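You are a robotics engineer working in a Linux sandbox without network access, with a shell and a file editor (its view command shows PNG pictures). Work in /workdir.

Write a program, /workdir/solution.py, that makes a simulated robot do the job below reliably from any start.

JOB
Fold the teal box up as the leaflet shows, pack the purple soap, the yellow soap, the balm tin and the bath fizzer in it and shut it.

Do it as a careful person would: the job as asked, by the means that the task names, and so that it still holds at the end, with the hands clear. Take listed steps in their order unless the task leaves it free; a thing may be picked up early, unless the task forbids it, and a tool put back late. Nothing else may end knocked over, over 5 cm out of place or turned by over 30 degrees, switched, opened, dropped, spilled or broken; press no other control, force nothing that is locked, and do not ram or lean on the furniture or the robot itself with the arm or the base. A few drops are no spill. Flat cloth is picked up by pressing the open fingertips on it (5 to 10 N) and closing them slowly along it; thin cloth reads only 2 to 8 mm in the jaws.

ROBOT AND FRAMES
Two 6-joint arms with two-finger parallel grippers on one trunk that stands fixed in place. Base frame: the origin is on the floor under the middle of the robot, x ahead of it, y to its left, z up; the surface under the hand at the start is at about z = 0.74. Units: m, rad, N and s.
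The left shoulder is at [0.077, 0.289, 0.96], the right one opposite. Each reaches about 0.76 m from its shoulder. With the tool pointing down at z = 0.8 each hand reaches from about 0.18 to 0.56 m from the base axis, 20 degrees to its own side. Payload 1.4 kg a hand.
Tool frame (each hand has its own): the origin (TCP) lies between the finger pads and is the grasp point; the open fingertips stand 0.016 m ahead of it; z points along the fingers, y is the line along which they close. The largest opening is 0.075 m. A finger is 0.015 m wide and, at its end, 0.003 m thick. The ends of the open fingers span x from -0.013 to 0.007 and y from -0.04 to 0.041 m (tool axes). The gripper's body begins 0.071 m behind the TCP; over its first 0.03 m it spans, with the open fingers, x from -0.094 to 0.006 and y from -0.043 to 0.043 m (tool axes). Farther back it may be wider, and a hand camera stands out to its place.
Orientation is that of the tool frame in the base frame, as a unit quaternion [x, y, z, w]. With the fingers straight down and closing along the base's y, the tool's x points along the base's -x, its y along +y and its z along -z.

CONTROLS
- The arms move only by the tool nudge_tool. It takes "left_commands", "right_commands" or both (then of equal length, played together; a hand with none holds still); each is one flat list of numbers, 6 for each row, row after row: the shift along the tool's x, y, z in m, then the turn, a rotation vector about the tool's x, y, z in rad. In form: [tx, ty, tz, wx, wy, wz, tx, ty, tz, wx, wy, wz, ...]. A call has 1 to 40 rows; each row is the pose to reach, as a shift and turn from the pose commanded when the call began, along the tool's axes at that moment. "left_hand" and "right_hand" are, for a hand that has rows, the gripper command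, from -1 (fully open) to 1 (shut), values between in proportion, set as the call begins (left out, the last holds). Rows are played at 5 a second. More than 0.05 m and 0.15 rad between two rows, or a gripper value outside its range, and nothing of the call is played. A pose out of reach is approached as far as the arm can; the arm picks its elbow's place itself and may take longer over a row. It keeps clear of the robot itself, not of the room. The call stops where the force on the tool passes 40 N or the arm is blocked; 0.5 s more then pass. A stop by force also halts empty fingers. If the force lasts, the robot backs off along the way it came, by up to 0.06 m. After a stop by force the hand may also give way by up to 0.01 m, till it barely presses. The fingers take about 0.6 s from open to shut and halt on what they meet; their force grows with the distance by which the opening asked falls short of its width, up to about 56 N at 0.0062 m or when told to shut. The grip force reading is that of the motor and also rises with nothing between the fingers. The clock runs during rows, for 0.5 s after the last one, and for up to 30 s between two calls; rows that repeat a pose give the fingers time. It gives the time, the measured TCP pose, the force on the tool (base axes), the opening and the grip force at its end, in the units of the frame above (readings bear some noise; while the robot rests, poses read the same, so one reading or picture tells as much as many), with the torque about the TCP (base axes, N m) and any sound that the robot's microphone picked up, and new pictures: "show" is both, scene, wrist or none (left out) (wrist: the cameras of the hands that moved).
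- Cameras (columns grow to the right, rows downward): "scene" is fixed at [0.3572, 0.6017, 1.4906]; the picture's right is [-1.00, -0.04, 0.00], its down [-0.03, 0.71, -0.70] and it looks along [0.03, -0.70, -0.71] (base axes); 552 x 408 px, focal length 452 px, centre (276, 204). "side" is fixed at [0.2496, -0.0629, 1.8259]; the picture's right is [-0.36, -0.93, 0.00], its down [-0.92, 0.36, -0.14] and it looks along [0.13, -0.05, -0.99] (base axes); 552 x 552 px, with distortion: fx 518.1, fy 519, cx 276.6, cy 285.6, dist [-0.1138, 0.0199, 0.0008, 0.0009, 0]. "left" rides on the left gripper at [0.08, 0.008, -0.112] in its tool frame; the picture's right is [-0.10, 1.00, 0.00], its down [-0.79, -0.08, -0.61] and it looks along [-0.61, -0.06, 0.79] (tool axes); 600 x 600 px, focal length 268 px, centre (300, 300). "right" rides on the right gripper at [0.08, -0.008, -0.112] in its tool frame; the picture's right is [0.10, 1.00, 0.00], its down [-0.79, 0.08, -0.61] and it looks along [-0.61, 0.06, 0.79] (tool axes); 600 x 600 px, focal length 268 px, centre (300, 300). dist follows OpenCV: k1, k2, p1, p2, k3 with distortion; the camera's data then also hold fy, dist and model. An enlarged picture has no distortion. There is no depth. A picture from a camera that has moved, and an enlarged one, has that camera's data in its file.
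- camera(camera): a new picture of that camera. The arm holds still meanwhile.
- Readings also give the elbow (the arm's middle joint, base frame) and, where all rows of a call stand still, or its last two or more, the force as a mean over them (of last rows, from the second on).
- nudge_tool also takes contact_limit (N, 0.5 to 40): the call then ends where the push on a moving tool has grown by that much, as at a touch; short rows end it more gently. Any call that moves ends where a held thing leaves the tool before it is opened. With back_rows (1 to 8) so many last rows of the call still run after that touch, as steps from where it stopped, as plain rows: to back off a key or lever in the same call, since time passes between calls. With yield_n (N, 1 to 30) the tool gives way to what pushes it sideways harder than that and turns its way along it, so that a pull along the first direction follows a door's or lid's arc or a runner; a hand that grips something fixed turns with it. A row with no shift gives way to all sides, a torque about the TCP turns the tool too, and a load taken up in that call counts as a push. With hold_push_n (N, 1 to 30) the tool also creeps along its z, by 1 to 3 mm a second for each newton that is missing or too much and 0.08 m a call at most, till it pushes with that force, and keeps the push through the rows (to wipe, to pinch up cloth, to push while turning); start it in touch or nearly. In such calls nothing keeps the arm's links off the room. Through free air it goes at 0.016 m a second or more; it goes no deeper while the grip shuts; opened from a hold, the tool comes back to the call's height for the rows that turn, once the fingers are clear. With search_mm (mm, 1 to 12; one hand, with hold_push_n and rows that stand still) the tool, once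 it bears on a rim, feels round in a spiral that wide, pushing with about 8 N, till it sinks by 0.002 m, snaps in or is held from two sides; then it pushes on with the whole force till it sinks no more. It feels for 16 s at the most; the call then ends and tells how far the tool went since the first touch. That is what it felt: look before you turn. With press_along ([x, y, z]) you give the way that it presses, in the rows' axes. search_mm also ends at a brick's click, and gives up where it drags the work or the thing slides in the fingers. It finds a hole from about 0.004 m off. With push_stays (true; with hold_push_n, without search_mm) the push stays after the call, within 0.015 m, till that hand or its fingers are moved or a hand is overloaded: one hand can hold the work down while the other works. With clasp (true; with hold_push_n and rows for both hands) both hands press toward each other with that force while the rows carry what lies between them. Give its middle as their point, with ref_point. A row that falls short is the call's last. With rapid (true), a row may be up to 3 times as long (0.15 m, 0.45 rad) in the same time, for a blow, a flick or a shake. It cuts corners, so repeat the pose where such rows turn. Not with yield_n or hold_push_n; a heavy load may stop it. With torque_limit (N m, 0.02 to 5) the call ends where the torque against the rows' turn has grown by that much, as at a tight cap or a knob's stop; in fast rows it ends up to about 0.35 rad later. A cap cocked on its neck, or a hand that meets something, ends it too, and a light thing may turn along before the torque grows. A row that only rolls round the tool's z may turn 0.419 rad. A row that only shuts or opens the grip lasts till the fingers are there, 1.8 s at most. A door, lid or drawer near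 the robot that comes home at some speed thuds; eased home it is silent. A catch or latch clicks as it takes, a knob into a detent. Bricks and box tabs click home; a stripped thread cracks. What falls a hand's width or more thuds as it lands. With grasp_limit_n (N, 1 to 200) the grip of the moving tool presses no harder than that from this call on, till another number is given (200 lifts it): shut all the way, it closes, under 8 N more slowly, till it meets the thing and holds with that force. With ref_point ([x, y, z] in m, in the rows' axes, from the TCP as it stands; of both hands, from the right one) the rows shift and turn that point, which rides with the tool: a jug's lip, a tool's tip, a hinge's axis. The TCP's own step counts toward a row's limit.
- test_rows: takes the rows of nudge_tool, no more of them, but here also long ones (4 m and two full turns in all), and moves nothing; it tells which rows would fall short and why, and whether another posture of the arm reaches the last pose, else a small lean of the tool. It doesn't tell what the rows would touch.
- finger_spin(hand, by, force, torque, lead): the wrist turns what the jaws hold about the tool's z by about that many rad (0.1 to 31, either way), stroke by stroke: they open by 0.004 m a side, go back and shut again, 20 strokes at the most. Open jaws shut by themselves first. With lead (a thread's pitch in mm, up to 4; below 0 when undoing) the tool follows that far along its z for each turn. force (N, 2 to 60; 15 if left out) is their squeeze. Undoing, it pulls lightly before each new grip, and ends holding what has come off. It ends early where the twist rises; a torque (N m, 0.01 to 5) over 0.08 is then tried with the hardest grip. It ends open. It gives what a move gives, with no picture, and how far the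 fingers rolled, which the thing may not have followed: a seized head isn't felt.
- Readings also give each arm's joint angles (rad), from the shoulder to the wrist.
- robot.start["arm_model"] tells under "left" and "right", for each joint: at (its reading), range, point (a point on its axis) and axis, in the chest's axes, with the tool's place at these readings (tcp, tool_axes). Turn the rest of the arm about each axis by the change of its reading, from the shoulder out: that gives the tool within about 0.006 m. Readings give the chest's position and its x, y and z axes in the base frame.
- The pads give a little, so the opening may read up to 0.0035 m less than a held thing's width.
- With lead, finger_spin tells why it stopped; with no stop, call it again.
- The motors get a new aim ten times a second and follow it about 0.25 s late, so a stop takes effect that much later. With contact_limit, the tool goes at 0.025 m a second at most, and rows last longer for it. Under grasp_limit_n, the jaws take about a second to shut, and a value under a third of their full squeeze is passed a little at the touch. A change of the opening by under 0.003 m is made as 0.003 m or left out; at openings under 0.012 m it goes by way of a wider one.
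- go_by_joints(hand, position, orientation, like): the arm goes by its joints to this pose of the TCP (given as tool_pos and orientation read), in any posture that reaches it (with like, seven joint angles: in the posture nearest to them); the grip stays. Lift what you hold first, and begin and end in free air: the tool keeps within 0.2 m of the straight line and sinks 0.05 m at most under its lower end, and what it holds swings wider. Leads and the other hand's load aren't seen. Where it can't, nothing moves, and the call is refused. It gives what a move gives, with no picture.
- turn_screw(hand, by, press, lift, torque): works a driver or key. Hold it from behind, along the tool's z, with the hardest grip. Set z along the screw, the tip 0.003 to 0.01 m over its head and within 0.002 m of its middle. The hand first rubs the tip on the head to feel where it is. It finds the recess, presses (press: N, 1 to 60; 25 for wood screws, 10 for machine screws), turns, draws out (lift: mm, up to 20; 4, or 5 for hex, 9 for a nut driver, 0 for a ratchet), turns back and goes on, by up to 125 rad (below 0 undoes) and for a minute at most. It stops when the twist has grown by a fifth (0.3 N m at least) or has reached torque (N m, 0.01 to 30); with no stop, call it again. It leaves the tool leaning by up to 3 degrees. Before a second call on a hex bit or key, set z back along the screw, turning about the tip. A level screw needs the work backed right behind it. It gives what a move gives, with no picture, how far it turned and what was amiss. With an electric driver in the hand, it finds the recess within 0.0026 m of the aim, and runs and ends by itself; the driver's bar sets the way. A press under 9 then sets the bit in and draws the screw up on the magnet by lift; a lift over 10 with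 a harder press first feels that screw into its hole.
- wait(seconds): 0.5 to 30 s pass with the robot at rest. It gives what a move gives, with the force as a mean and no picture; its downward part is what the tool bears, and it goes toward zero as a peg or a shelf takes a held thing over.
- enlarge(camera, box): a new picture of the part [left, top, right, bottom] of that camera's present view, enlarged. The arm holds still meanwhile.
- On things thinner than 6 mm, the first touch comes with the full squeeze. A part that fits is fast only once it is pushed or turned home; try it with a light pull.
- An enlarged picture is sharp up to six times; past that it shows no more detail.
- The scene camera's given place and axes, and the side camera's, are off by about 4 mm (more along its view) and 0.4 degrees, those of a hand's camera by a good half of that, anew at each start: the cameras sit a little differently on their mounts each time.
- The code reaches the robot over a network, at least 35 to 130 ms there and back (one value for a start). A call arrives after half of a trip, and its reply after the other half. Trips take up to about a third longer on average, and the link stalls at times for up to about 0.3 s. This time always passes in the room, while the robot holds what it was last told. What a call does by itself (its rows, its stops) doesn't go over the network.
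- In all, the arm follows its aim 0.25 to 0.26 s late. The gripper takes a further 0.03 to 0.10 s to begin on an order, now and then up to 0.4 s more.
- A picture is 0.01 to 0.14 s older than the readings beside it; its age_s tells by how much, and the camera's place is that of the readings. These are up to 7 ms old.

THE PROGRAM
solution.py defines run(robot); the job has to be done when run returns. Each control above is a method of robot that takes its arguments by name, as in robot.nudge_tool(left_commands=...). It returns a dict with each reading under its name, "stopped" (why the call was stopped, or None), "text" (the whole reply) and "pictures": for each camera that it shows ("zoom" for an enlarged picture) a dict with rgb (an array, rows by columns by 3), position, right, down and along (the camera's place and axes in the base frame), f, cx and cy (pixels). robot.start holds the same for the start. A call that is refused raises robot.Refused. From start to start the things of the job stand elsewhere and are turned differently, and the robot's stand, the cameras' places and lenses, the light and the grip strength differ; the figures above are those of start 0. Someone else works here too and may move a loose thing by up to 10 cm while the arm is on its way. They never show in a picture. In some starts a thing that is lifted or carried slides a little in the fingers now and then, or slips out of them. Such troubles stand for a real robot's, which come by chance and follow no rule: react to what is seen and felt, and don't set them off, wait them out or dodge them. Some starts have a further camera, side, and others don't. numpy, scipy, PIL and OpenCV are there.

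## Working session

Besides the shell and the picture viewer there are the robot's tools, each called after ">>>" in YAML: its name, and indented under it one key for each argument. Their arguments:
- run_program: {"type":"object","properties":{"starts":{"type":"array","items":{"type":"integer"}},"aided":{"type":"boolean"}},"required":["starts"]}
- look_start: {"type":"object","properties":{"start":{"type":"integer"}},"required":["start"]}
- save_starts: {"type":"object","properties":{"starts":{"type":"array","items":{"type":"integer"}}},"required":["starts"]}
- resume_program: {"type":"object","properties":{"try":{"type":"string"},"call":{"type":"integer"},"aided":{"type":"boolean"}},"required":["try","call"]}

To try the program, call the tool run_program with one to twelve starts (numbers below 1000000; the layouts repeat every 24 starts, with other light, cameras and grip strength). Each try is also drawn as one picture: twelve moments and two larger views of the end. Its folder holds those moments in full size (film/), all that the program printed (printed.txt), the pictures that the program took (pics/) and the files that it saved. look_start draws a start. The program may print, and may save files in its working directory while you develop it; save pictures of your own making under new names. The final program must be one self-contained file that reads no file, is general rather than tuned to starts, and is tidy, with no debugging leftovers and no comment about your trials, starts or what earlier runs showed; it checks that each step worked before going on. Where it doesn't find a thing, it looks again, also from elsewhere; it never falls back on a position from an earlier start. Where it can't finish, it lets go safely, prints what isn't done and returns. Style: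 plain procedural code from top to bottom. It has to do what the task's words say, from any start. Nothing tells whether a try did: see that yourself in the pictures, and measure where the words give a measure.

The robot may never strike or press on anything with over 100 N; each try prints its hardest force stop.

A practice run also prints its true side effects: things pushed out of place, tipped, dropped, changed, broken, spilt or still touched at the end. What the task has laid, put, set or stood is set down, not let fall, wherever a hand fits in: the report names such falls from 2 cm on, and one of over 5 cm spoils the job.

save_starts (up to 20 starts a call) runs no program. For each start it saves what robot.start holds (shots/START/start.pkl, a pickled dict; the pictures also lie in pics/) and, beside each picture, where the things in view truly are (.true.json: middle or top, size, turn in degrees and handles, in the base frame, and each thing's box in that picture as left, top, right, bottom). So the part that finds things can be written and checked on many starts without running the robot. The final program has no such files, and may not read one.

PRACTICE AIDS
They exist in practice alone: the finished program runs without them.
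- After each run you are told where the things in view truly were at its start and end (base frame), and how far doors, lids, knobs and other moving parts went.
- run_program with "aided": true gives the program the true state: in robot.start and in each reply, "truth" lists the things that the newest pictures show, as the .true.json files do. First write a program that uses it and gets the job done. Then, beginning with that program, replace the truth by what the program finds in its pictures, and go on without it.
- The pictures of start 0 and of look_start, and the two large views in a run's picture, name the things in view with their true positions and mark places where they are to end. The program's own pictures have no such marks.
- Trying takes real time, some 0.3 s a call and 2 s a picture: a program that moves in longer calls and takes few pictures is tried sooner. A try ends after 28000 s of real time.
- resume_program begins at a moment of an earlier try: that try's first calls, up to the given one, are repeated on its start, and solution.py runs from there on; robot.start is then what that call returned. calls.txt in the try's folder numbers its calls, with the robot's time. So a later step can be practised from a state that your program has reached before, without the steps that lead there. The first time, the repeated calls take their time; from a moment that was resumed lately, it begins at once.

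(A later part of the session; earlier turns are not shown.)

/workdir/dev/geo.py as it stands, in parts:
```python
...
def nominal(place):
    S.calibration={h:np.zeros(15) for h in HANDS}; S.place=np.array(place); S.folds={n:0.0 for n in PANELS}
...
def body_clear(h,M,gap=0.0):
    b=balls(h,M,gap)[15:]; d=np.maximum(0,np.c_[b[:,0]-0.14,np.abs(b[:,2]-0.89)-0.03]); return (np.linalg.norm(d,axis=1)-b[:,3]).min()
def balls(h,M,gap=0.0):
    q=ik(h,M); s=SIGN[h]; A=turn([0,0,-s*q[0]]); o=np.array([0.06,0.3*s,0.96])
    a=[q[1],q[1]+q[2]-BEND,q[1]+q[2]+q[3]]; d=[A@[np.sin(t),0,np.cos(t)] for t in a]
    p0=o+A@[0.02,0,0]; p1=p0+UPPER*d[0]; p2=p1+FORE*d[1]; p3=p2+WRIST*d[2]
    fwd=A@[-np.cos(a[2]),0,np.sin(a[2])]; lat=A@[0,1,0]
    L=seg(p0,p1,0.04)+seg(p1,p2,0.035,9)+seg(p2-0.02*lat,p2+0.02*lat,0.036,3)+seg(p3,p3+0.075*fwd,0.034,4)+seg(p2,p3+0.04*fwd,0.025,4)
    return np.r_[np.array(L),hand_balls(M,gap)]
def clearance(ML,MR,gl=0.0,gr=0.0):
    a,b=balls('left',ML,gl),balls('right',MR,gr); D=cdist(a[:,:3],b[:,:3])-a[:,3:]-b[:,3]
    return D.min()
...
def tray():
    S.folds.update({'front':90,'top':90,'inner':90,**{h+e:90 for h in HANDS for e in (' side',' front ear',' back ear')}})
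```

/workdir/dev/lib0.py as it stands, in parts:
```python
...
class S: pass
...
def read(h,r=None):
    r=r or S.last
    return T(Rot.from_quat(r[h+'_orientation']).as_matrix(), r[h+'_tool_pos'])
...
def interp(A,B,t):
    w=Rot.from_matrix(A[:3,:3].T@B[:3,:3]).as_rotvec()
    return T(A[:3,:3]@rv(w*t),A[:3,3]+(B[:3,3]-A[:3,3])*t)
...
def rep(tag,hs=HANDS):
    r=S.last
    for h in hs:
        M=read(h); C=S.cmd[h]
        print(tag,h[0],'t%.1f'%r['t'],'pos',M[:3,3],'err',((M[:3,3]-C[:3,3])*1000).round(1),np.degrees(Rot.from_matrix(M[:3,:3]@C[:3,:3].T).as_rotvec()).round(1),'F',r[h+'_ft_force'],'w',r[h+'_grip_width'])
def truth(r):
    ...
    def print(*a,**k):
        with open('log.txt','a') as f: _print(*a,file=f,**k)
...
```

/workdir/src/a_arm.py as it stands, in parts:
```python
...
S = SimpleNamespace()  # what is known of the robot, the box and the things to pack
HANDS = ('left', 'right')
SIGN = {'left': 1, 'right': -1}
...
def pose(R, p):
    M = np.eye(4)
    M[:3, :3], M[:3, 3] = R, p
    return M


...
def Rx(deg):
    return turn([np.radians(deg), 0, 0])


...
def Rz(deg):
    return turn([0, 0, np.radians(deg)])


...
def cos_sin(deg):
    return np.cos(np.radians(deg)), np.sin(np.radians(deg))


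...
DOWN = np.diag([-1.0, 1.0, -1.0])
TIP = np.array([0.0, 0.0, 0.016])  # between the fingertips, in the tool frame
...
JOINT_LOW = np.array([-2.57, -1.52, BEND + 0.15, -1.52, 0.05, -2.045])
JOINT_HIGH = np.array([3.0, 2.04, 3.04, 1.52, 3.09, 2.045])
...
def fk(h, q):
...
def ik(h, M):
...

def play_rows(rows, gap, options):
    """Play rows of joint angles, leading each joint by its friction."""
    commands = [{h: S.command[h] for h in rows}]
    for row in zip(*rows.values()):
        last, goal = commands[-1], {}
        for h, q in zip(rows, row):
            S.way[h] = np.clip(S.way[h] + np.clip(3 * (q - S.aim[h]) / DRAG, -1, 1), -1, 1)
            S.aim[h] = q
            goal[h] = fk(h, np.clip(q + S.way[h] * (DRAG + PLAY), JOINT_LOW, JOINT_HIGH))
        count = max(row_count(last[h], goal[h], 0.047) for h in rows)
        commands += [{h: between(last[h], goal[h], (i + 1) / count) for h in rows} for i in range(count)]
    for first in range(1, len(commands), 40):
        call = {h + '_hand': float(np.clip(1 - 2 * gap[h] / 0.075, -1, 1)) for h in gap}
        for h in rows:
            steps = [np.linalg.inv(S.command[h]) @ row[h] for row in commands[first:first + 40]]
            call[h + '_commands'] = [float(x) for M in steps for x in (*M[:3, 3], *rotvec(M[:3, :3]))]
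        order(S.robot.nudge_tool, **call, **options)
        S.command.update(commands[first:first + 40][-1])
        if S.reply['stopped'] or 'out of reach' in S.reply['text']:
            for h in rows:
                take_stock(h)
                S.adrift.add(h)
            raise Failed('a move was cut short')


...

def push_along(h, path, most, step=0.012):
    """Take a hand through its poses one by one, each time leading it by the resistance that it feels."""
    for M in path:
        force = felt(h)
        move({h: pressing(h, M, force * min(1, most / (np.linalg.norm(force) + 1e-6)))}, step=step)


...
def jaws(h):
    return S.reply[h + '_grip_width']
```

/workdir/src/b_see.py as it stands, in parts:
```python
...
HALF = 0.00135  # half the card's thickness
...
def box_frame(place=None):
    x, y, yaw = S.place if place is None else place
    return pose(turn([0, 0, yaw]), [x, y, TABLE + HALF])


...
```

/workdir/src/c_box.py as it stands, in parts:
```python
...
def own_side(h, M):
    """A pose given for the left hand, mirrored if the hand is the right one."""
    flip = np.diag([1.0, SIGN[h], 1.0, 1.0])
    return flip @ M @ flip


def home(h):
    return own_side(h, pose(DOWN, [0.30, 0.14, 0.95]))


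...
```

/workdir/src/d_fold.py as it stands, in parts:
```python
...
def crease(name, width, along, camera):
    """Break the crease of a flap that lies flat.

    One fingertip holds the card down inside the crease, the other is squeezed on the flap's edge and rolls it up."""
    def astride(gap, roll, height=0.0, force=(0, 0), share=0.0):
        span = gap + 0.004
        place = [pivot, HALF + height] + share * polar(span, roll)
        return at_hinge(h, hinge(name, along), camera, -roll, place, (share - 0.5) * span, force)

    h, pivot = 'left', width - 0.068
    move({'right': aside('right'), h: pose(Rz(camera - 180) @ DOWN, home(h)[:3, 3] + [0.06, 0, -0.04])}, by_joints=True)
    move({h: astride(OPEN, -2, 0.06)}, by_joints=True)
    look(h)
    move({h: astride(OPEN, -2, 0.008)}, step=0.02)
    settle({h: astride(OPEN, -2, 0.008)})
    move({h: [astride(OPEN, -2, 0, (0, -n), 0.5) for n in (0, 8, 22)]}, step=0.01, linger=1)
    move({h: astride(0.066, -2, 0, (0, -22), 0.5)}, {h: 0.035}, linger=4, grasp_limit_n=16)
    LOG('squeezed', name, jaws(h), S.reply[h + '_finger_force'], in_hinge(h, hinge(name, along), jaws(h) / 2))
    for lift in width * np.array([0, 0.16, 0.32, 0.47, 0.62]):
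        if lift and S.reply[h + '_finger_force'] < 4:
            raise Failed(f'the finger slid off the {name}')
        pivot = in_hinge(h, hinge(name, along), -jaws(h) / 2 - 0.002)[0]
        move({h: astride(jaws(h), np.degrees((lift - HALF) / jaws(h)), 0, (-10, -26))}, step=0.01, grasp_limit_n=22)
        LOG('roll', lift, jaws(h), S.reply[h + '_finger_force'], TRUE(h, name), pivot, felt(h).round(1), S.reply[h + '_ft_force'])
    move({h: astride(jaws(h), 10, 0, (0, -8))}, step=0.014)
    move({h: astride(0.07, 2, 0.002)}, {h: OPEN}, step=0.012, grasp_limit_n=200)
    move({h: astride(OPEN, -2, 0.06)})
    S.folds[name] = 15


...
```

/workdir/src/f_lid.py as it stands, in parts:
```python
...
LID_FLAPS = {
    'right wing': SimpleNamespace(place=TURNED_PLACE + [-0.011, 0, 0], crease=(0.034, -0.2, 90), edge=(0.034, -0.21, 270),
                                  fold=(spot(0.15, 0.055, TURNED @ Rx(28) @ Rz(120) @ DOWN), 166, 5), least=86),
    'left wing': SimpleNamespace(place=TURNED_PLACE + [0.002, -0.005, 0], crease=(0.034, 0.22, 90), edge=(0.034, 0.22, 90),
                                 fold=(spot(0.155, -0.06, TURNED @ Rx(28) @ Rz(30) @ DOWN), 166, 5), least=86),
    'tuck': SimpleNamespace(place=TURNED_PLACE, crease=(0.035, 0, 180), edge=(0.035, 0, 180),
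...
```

View /tmp/s.png

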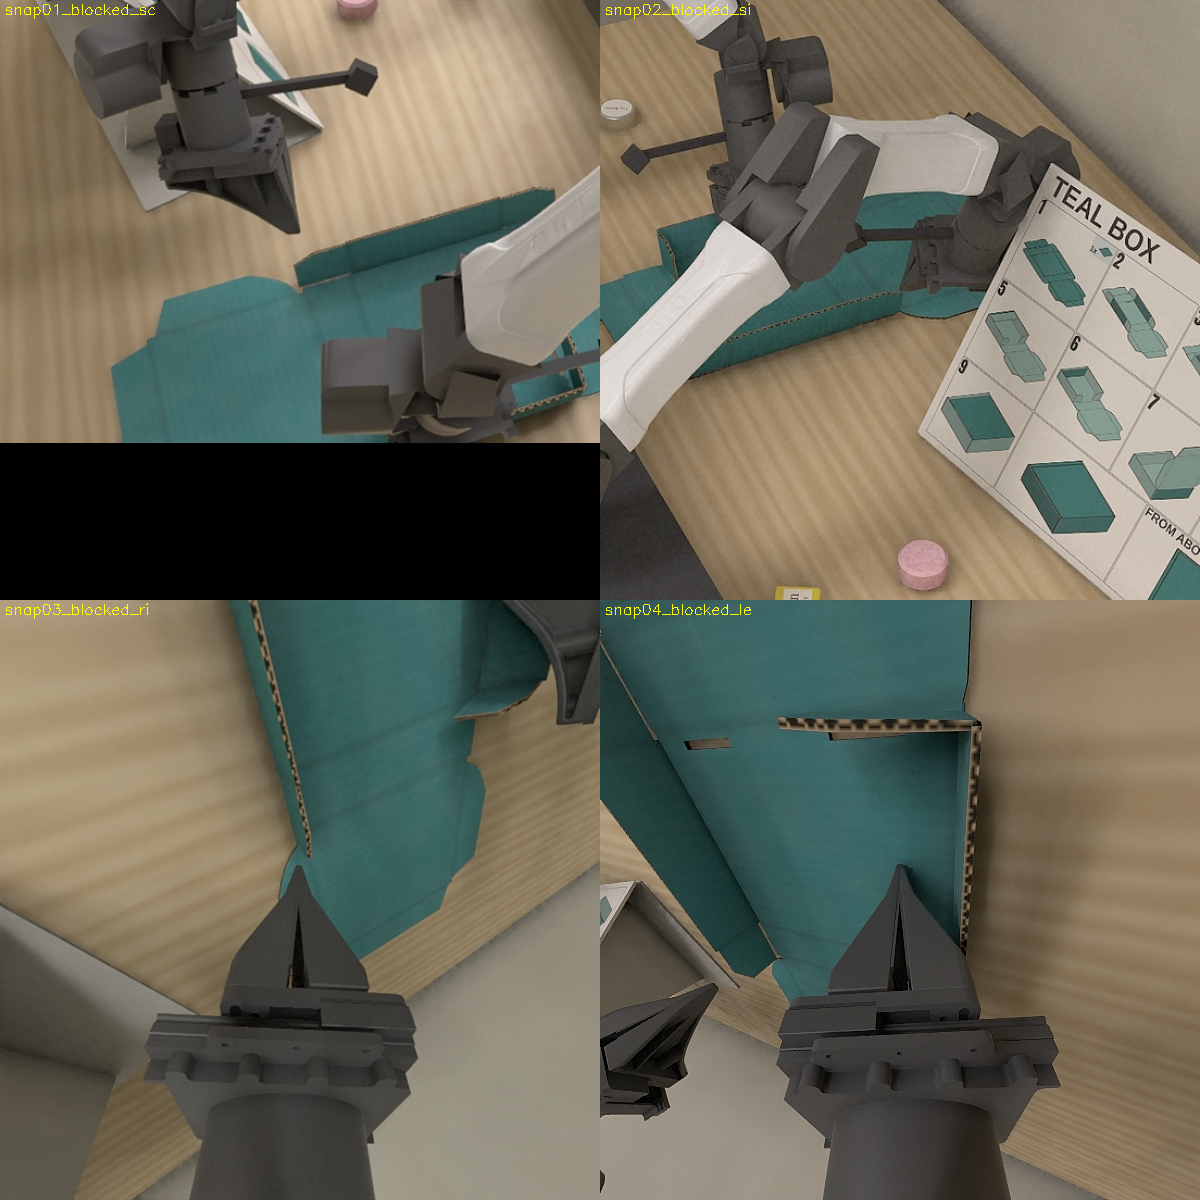

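```bash
cd /workdir; ls shots; python3 - <<'EOF'
import json,glob,numpy as np
for d in sorted(glob.glob('shots/*'),key=lambda s:int(s.split('/')[1])):
    for f in glob.glob(d+'/pics/*.true.json'):
        t=json.load(open(f)); t=t if isinstance(t,list) else t.get('things',t)
        l=[x for x in t if 'leaf' in x['name']]
        if l:
            l=l[0]; c=np.array(l['centre'][:2]); a=np.radians(l['yaw']); u=np.array([np.cos(a),np.sin(a)]); v=np.array([-u[1],u[0]])
            print(d,l['centre'],l['yaw'],l['size'],[ (c+i*u*0.21+j*v*0.0965).round(3).tolist() for i in(-1,1) for j in (-1,1)]); break
EOF
cat dev/geo.py | head -40; grep -l "leant" runs/*/log.txt runs/*/printed.txt
```

```text
0
1
10
11
2
3
4
5
6
7
8
9
import sys, pickle, glob
exec(''.join(open(f).read() for f in sorted(glob.glob('/workdir/src/*.py'))))
np.set_printoptions(precision=4, suppress=True, linewidth=200)
from scipy.spatial.distance import cdist
def LOG(*a): pass
def nominal(place):
    S.calibration={h:np.zeros(15) for h in HANDS}; S.place=np.array(place); S.folds={n:0.0 for n in PANELS}
def seg(a,b,r,n=6): return [(*(np.array(a)+t*(np.array(b)-np.array(a))),r) for t in np.linspace(0,1,n)]
_HB={}
def hand_balls(M,gap=0.0):
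    if gap not in _HB:
        L=[]
        for y in (-0.038,0,0.038):
            for z in (-0.076,-0.1): L+=seg((-0.089,y,z),(0.001,y,z),0.006,5)
        L+=seg((-0.044,0,-0.125),(-0.044,0,-0.2),0.034,4)
        L+=seg((0,0,-0.1),(0.08,0,-0.118),0.008,5)+[(0.085,0,-0.118,0.018)]
        for s in (1,-1):
            L+=seg((0.004,s*(gap/2+0.001),0.014),(0.002,s*(gap/2+0.022),-0.066),0.003,7)+seg((-0.003,s*(gap/2+0.001),0.014),(-0.088,s*(gap/2+0.022),-0.066),0.003,9)
            L+=seg((0.002,s*(gap/2+0.022),-0.066),(-0.088,s*(gap/2+0.022),-0.066),0.004,5)
        _HB[gap]=np.array(L)
    L=_HB[gap].copy(); L[:,:3]=apply(M,L[:,:3]); return L
def body_clear(h,M,gap=0.0):
    b=balls(h,M,gap)[15:]; d=np.maximum(0,np.c_[b[:,0]-0.14,np.abs(b[:,2]-0.89)-0.03]); return (np.linalg.norm(d,axis=1)-b[:,3]).min()
def balls(h,M,gap=0.0):
    q=ik(h,M); s=SIGN[h]; A=turn([0,0,-s*q[0]]); o=np.array([0.06,0.3*s,0.96])
    a=[q[1],q[1]+q[2]-BEND,q[1]+q[2]+q[3]]; d=[A@[np.sin(t),0,np.cos(t)] for t in a]
    p0=o+A@[0.02,0,0]; p1=p0+UPPER*d[0]; p2=p1+FORE*d[1]; p3=p2+WRIST*d[2]
    fwd=A@[-np.cos(a[2]),0,np.sin(a[2])]; lat=A@[0,1,0]
    L=seg(p0,p1,0.04)+seg(p1,p2,0.035,9)+seg(p2-0.02*lat,p2+0.02*lat,0.036,3)+seg(p3,p3+0.075*fwd,0.034,4)+seg(p2,p3+0.04*fwd,0.025,4)
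    return np.r_[np.array(L),hand_balls(M,gap)]
def clearance(ML,MR,gl=0.0,gr=0.0):
    a,b=balls('left',ML,gl),balls('right',MR,gr); D=cdist(a[:,:3],b[:,:3])-a[:,3:]-b[:,3]
    return D.min()
def wall_clear(M,gap=0.0,names=('front','inner','left side','right side','left back ear','right back ear')):
    P=panel_poses(S.place,S.folds); pts=np.concatenate([apply(P[n],PANELS[n].rim) for n in names]); b=hand_balls(M,gap)
    return (cdist(pts,b[:,:3])-b[:,3]).min()
def tray():
    S.folds.update({'front':90,'top':90,'inner':90,**{h+e:90 for h in HANDS for e in (' side',' front ear',' back ear')}})
runs/081_start4/log.txt
runs/082_start4/log.txt
runs/109_start29/log.txt
```

```bash
cd /workdir; ls shots/0 shots/0/pics; head -c 600 $(ls shots/0/*/*.true.json shots/0/*.true.json 2>/dev/null| head -1); python3 - <<'EOF'
import pickle,glob,numpy as np,sys,types
seen={}
for f in sorted(glob.glob('runs/*/ck_*.pkl')):
    s=int(f.split('start')[1].split('/')[0])
    if s in seen: continue
    try: t=pickle.load(open(f,'rb'))[2]
    except Exception as e: continue
    if 'leaflet' in t: seen[s]=t['leaflet']
for s,l in sorted(seen.items()):
    c=np.array(l['centre'][:2]); a=np.radians(l['yaw']); u=np.array([np.cos(a),np.sin(a)]); v=np.array([-u[1],u[0]])
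    print(s,l['centre'],l['yaw'],l['size'],[ (c+i*u*0.21+j*v*0.0965).round(3).tolist() for i in(-1,1) for j in (-1,1)])
EOF
```

```text
shots/0:
pics
start.pkl

shots/0/pics:
000_left.json
000_left.png
000_left.true.json
000_right.json
000_right.png
000_right.true.json
000_scene.json
000_scene.png
000_scene.true.json
000_side.json
000_side.png
000_side.true.json
{"time_s": 0.0, "things": [{"name": "teal box", "centre": [0.394, 0.01, 0.741], "size": [0.183, 0.153, 0.003], "yaw": -111.0, "tilt": 0, "foot_top_z": [0.74, 0.743], "box": [154, 176, 314, 310]}, {"name": "purple soap", "centre": [0.426, 0.179, 0.751], "size": [0.066, 0.042, 0.022], "yaw": 137.0, "tilt": 0, "foot_top_z": [0.74, 0.762], "box": [333, 236, 389, 291]}, {"name": "teal box inside", "top": [0.396, 0.009, 0.743], "size": [0.156, 0.116], "yaw": -111.0}, {"name": "yellow soap", "centre": [0.253, -0.265, 0.751], "size": [0.066, 0.042, 0.022], "yaw": -175.0, "tilt": 0, "foot_top_z": [0.741 [0.811, -0.341, 0.873] -101.0 [0.42, 0.193, 0.265] [[0.756, -0.116], [0.946, -0.153], [0.676, -0.529], [0.866, -0.566]]
2 [0.63, -0.386, 0.873] -89.0 [0.42, 0.193, 0.265] [[0.53, -0.178], [0.723, -0.174], [0.537, -0.598], [0.73, -0.594]]
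3 [0.701, -0.343, 0.873] -94.0 [0.42, 0.193, 0.265] [[0.619, -0.127], [0.812, -0.14], [0.59, -0.546], [0.783, -0.559]]
4 [0.817, -0.336, 0.873] -101.0 [0.42, 0.193, 0.265] [[0.762, -0.111], [0.952, -0.148], [0.682, -0.524], [0.872, -0.561]]
5 [0.594, -0.39, 0.873] -78.0 [0.42, 0.193, 0.265] [[0.456, -0.205], [0.645, -0.165], [0.543, -0.615], [0.732, -0.575]]
7 [0.684, -0.419, 0.873] -73.0 [0.42, 0.193, 0.265] [[0.53, -0.246], [0.715, -0.19], [0.653, -0.648], [0.838, -0.592]]
8 [0.673, -0.298, 0.873] -90.0 [0.42, 0.193, 0.265] [[0.576, -0.088], [0.77, -0.088], [0.576, -0.508], [0.77, -0.508]]
10 [0.755, -0.284, 0.873] -90.0 [0.42, 0.193, 0.265] [[0.658, -0.074], [0.852, -0.074], [0.658, -0.494], [0.852, -0.494]]
11 [0.715, -0.411, 0.873] -85.0 [0.42, 0.193, 0.265] [[0.601, -0.21], [0.793, -0.193], [0.637, -0.629], [0.829, -0.612]]
27 [0.701, -0.343, 0.873] -94.0 [0.42, 0.193, 0.265] [[0.619, -0.127], [0.812, -0.14], [0.59, -0.546], [0.783, -0.559]]
29 [0.594, -0.39, 0.873] -78.0 [0.42, 0.193, 0.265] [[0.456, -0.205], [0.645, -0.165], [0.543, -0.615], [0.732, -0.575]]
```

```bash
cd /workdir; cat > dev/dry.py <<'EOF'
exec(open('/workdir/dev/geo.py').read())
import traceback
LEAF=[(0.811,-0.341,-101),(0.63,-0.386,-89),(0.701,-0.343,-94),(0.817,-0.336,-101),(0.594,-0.39,-78),(0.684,-0.419,-73),(0.673,-0.298,-90),(0.755,-0.284,-90),(0.715,-0.411,-85)]
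def leaf_clear(b,leafs=LEAF):
    out=[]
    for x,y,a in leafs:
        u=np.array([*cos_sin(a),0]); v=np.array([-u[1],u[0],0]); o=np.array([x,y,0.74])-0.0965*v; w=(0.135*v+[0,0,0.265])/0.297
        d=b[:,:3]-o; p=o+np.clip(d@u,-0.21,0.21)[:,None]*u+np.clip(d@w,0,0.297)[:,None]*w
        out.append((np.linalg.norm(b[:,:3]-p,axis=1)-b[:,3]).min())
    return np.array(out)
REC=[]
def TRUE(*a): pass
def ALL(*a): pass
def TELL(*a): pass
def TELL_LID(*a): pass
def CHECK(*a): pass
class R: pass
def setup(place):
    nominal(place); S.aim={h:ik(h,home(h)) for h in HANDS}; S.way={h:np.zeros(6) for h in HANDS}; S.adrift=set(); S.things={}; S.clicks=0
    S.reply={h+'_grip_width':0.075 for h in HANDS}; S.reply.update({h+'_finger_force':15 for h in HANDS}); S.reply.update({h+'_ft_force':0 for h in HANDS}); REC.clear()
def reading(h): return fk(h,S.aim[h])
def pressing(h,M,force,point=TIP): return M
def play_rows(rows,gap,options):
    for h,g in gap.items(): S.reply[h+'_grip_width']=max(g,0.003) if g!=0.035 else 0.065
    st=[f for f in traceback.extract_stack() if f.name not in('move','play_rows','push_along','settle','rise')][-1]
    for row in zip(*rows.values()):
        for h,q in zip(rows,row): S.aim[h]=q
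        REC.append((f'{st.name}:{st.lineno}',dict(S.aim),{h:jaws(h) for h in HANDS}))
def take_views(*a): return []
def locate(*a): return True
def pause(s): pass
def report(tag):
    m={}
    for w,q,g in REC:
        M={h:fk(h,q[h]) for h in HANDS}
        vals={'reach':min(np.degrees(min((q[h]-JOINT_LOW).min(),(JOINT_HIGH-q[h]).min())) for h in HANDS),
              'arms':1000*clearance(M['left'],M['right'],round(g['left'],2),round(g['right'],2)),
              'body':1000*min(body_clear(h,M[h],round(g[h],2)) for h in HANDS),
              'leaf':1000*min(leaf_clear(balls(h,M[h],round(g[h],2))).min() for h in HANDS)}
        for k,v in vals.items():
            if k not in m or v<m[k][0]: m[k]=(round(float(v)),w)
    print(f'{tag:28s}',' '.join(f'{k} {v[0]:4d} {v[1]:20s}' for k,v in m.items())); REC.clear()
def attempt(f,*a):
    try: f(*a)
    except Failed as e: pass
    report(f.__name__+' '+' '.join(x for x in a if isinstance(x,str)))
EOF
cat > /tmp/d1.py <<'EOF'
exec(open('/workdir/dev/dry.py').read())
setup(FLAT_PLACE)
print(leaf_clear(balls('right',fk('right',np.array([0.257,1.196,0.754,1.056,1.077,0.733])))))
for P in ((0.41,0.06,0),(0.38,0.06,0),(0.36,0.06,0),(0.38,0.08,0)):
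    FLAT_PLACE=np.array(P); setup(P); print(P)
    for h in HANDS: attempt(crease_side,h)
    for h in HANDS: attempt(fold_side,h)
    for h in HANDS: attempt(fold_ears,h)
S.place=np.array([0.41,0.06,0])
attempt(crease_front); attempt(crease_top); attempt(roll_front); attempt(press_front); tray()
for n in LID_FLAPS: attempt(fold_flap,n)
attempt(crease_back); attempt(raise_lid); attempt(tuck_in)
def spot_things(v): return {}
def calibrate(v): return True
attempt(find_blank); attempt(find_thing,'x')
EOF
python3 /tmp/d1.py
```

```text
[ 0.1616 -0.0057  0.0455  0.166  -0.0281  0.0294  0.0085  0.0816  0.0496]
(0.41, 0.06, 0)
crease_side left             reach   17 views_from:727       arms  138 views_from:727       body  146 crease:892           leaf  168 crease:891          
crease_side right            reach   14 crease:907           arms   87 crease:894           body  135 views_from:727       leaf   70 crease:896          
fold_side left               reach   14 views_from:727       arms   90 fold_over:933        body  142 views_from:727       leaf   99 fold_over:925       
fold_side right              reach   17 views_from:727       arms   90 fold_over:933        body  141 views_from:727       leaf   52 fold_over:925       
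fold_ears left               reach   13 fold_ears:992        arms   75 views_from:727       body   65 views_from:727       leaf   76 views_from:727      
fold_ears right              reach    3 fold_ears:995        arms   68 views_from:727       body   66 views_from:727       leaf  -25 fold_ears:991       
(0.38, 0.06, 0)
crease_side left             reach   17 views_from:727       arms  138 views_from:727       body  117 crease:906           leaf  168 crease:891          
crease_side right            reach   17 views_from:727       arms   71 crease:907           body  107 crease:906           leaf   88 crease:896          
fold_side left               reach   17 views_from:727       arms   77 views_from:727       body  115 views_from:727       leaf  117 fold_over:938       
fold_side right              reach   17 views_from:727       arms   90 fold_over:933        body  127 views_from:727       leaf   64 fold_over:925       
fold_ears left               reach   16 fold_ears:992        arms   74 views_from:727       body   36 views_from:727       leaf   91 views_from:727      
fold_ears right              reach   17 views_from:727       arms   66 views_from:727       body   37 views_from:727       leaf  -11 fold_ears:991       
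(0.36, 0.06, 0)
crease_side left             reach   17 views_from:727       arms  138 views_from:727       body   97 crease:907           leaf  168 crease:891          
crease_side right            reach   17 views_from:727       arms   60 crease:907           body   87 crease:907           leaf  103 crease:896          
fold_side left               reach   17 views_from:727       arms   67 views_from:727       body   98 views_from:727       leaf  123 fold_over:925       
fold_side right              reach   17 views_from:727       arms   90 fold_over:933        body  114 views_from:727       leaf   75 fold_over:925       
fold_ears left               reach   15 fold_ears:991        arms   73 views_from:727       body   17 views_from:727       leaf  102 views_from:727      
fold_ears right              reach   17 views_from:727       arms   65 views_from:727       body   18 views_from:727       leaf    3 fold_ears:991       
(0.38, 0.08, 0)
crease_side left             reach   17 views_from:727       arms  138 views_from:727       body  117 crease:907           leaf  168 crease:891          
crease_side right            reach   17 views_from:727       arms   89 crease:907           body  107 crease:907           leaf  103 crease:896          
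fold_side left               reach   17 views_from:727       arms   90 fold_over:933        body  114 views_from:727       leaf  129 fold_over:924       
fold_side right              reach   17 views_from:727       arms   90 fold_over:933        body  129 views_from:727       leaf   81 fold_over:925       
fold_ears left               reach   12 fold_ears:991        arms   76 views_from:727       body   36 views_from:727       leaf  102 views_from:727      
fold_ears right              reach   17 views_from:727       arms   66 views_from:727       body   38 views_from:727       leaf    3 fold_ears:991       
crease_front                 reach   12 grip_wall:805        arms   34 crease_front:1031    body   73 views_from:727       leaf   22 crease_front:1035   Traceback (most recent call last):
  File "/tmp/d1.py", line 10, in <module>
    attempt(crease_front); attempt(crease_top); attempt(roll_front); attempt(press_front); tray()
                           ~~~~~~~^^^^^^^^^^^^
  File "<string>", line 44, in attempt
  File "<string>", line 1063, in crease_top
NameError: name 'FRONT' is not defined
```

```bash
cd /workdir; echo "FRONT=LID=()" >> dev/dry.py; cat > /tmp/d2.py <<'EOF'
exec(open('/workdir/dev/dry.py').read())
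def ear_pose(h, end, angle, force=0.0, clear=0.0, height=0.0):
    c, s = cos_sin(angle)
    out, inward = np.array([end * c, -s, 0]), np.array([-end * s, -c, 0])
    place = [end * 0.0733, 0.0925, 0.012 + height] + 0.037 * out - (HALF + 0.005 + clear) * inward
    roll = np.interp(angle, [0, 60], [-122, -135]) if end < 0 else np.interp(angle, [0, 60], ROLL)
    R = Rx(-np.interp(angle, [30, 110], [28, 14])) @ Rz(roll) @ DOWN
    B = box_frame()
    return pressing(h, B @ own_side(h, pose(R, place - R @ TIP)), B[:3, :3] @ (force * inward * [1, SIGN[h], 1]))
for P in ((0.41,0.06,0),(0.39,0.065,0),(0.38,0.07,0)):
  for ROLL in ((20,20),(0,20),(-20,20),(-58,-45),(-40,0)):
    FLAT_PLACE=np.array(P); setup(P); print(P,ROLL)
    for h in HANDS: attempt(fold_ears,h)
S.place=np.array([0.39,0.07,0]); S.folds.update({h+' side':75 for h in HANDS})
attempt(crease_front); attempt(crease_top); attempt(roll_front); attempt(press_front); tray()
for n in LID_FLAPS: attempt(fold_flap,n)
attempt(crease_back); attempt(raise_lid); attempt(tuck_in)
def spot_things(v): return {}
def calibrate(v): return True
attempt(find_blank); attempt(find_thing,'x')
EOF
python3 /tmp/d2.py
```

```text
(0.41, 0.06, 0) (20, 20)
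fold_ears left               reach   13 fold_ears:992        arms   75 views_from:727       body   65 views_from:727       leaf   95 views_from:727      
fold_ears right              reach    3 fold_ears:995        arms   68 views_from:727       body   66 views_from:727       leaf  -25 fold_ears:991       
(0.41, 0.06, 0) (0, 20)
fold_ears left               reach   13 fold_ears:992        arms   75 views_from:727       body   65 views_from:727       leaf   95 views_from:727      
fold_ears right              reach    3 fold_ears:995        arms   68 views_from:727       body   66 views_from:727       leaf  -14 fold_ears:991       
(0.41, 0.06, 0) (-20, 20)
fold_ears left               reach   13 fold_ears:992        arms   75 views_from:727       body   65 views_from:727       leaf   95 views_from:727      
fold_ears right              reach    3 fold_ears:995        arms   68 views_from:727       body   66 views_from:727       leaf   -2 fold_ears:992       
(0.41, 0.06, 0) (-58, -45)
fold_ears left               reach   13 fold_ears:992        arms   41 fold_ears:995        body   65 views_from:727       leaf   95 views_from:727      
fold_ears right              reach   -9 fold_ears:995        arms   41 fold_ears:995        body   66 views_from:727       leaf   10 fold_ears:991       
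(0.41, 0.06, 0) (-40, 0)
fold_ears left               reach   13 fold_ears:992        arms   75 views_from:727       body   65 views_from:727       leaf   95 views_from:727      
fold_ears right              reach   -9 fold_ears:995        arms   68 views_from:727       body   66 views_from:727       leaf   13 fold_ears:991       
(0.39, 0.065, 0) (20, 20)
fold_ears left               reach   15 fold_ears:992        arms   74 views_from:727       body   46 views_from:727       leaf  106 views_from:727      
fold_ears right              reach   17 views_from:727       arms   67 views_from:727       body   47 views_from:727       leaf  -15 fold_ears:991       
(0.39, 0.065, 0) (0, 20)
fold_ears left               reach   15 fold_ears:992        arms   74 views_from:727       body   46 views_from:727       leaf  106 views_from:727      
fold_ears right              reach   17 views_from:727       arms   67 views_from:727       body   47 views_from:727       leaf   -3 fold_ears:991       
(0.39, 0.065, 0) (-20, 20)
fold_ears left               reach   15 fold_ears:992        arms   74 views_from:727       body   46 views_from:727       leaf  106 views_from:727      
fold_ears right              reach   17 views_from:727       arms   67 views_from:727       body   47 views_from:727       leaf   11 fold_ears:991       
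(0.39, 0.065, 0) (-58, -45)
fold_ears left               reach   15 fold_ears:992        arms   41 fold_ears:995        body   46 views_from:727       leaf  106 views_from:727      
fold_ears right              reach   11 fold_ears:995        arms   41 fold_ears:995        body   47 views_from:727       leaf   29 fold_ears:991       
(0.39, 0.065, 0) (-40, 0)
fold_ears left               reach   15 fold_ears:992        arms   74 views_from:727       body   46 views_from:727       leaf  106 views_from:727      
fold_ears right              reach   15 fold_ears:995        arms   67 views_from:727       body   47 views_from:727       leaf   25 fold_ears:991       
(0.38, 0.07, 0) (20, 20)
fold_ears left               reach   15 fold_ears:992        arms   75 views_from:727       body   36 views_from:727       leaf  113 views_from:727      
fold_ears right              reach   17 views_from:727       arms   66 views_from:727       body   37 views_from:727       leaf   -5 fold_ears:991       
(0.38, 0.07, 0) (0, 20)
fold_ears left               reach   15 fold_ears:992        arms   75 views_from:727       body   36 views_from:727       leaf  113 views_from:727      
fold_ears right              reach   17 views_from:727       arms   66 views_from:727       body   37 views_from:727       leaf    6 fold_ears:991       
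(0.38, 0.07, 0) (-20, 20)
fold_ears left               reach   15 fold_ears:992        arms   75 views_from:727       body   36 views_from:727       leaf  113 views_from:727      
fold_ears right              reach   17 views_from:727       arms   66 views_from:727       body   37 views_from:727       leaf   19 fold_ears:991       
(0.38, 0.07, 0) (-58, -45)
fold_ears left               reach   15 fold_ears:992        arms   41 fold_ears:995        body   36 views_from:727       leaf  113 views_from:727      
fold_ears right              reach   17 views_from:727       arms   41 fold_ears:995        body   37 views_from:727       leaf   39 fold_ears:991       
(0.38, 0.07, 0) (-40, 0)
fold_ears left               reach   15 fold_ears:992        arms   75 views_from:727       body   36 views_from:727       leaf  113 views_from:727      
fold_ears right              reach   17 views_from:727       arms   66 views_from:727       body   37 views_from:727       leaf   34 fold_ears:991       
crease_front                 reach   14 grip_wall:805        arms   38 grip_wall:806        body   58 crease_front:1031    leaf   22 crease_front:1035   
crease_top                   reach   17 views_from:727       arms   36 crease_top:1071      body  119 crease_top:1054      leaf   25 crease_top:1058     
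roll_front                   reach   20 roll_front:1091      arms   49 roll_front:1109      body  119 roll_front:1091      leaf   27 roll_front:1095     
press_front                  reach   31 press_front:1148     arms   55 press_front:1142     body  120 press_front:1142     leaf   40 press_front:1142    
fold_flap right wing         reach    3 fold_over:924        arms   58 views_from:727       body   97 fold_over:938        leaf   85 views_from:727      
fold_flap left wing          reach   13 views_from:727       arms   -4 views_from:727       body   38 fold_over:925        leaf   77 fold_over:924       
fold_flap tuck               reach   17 views_from:727       arms   40 views_from:727       body   73 views_from:727       leaf   96 fold_over:924       
crease_back                  reach   15 crease_back:1353     arms   55 views_from:727       body  122 crease_back:1357     leaf  128 views_from:727      
raise_lid                    reach   18 raise_lid:1391       arms  124 raise_lid:1398       body  127 raise_lid:1391       leaf   11 raise_lid:1392      
tuck_in                      reach   12 tuck_in:1415         arms   46 tuck_in:1415         body  132 tuck_in:1432         leaf   37 tuck_in:1423        
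find_blank                   reach   17 views_from:727       arms   89 views_from:727       body   55 views_from:727       leaf   32 views_from:727      
find_thing x                 reach    5 views_from:727       arms   -6 views_from:727       body  124 views_from:727       leaf   27 views_from:727      
```

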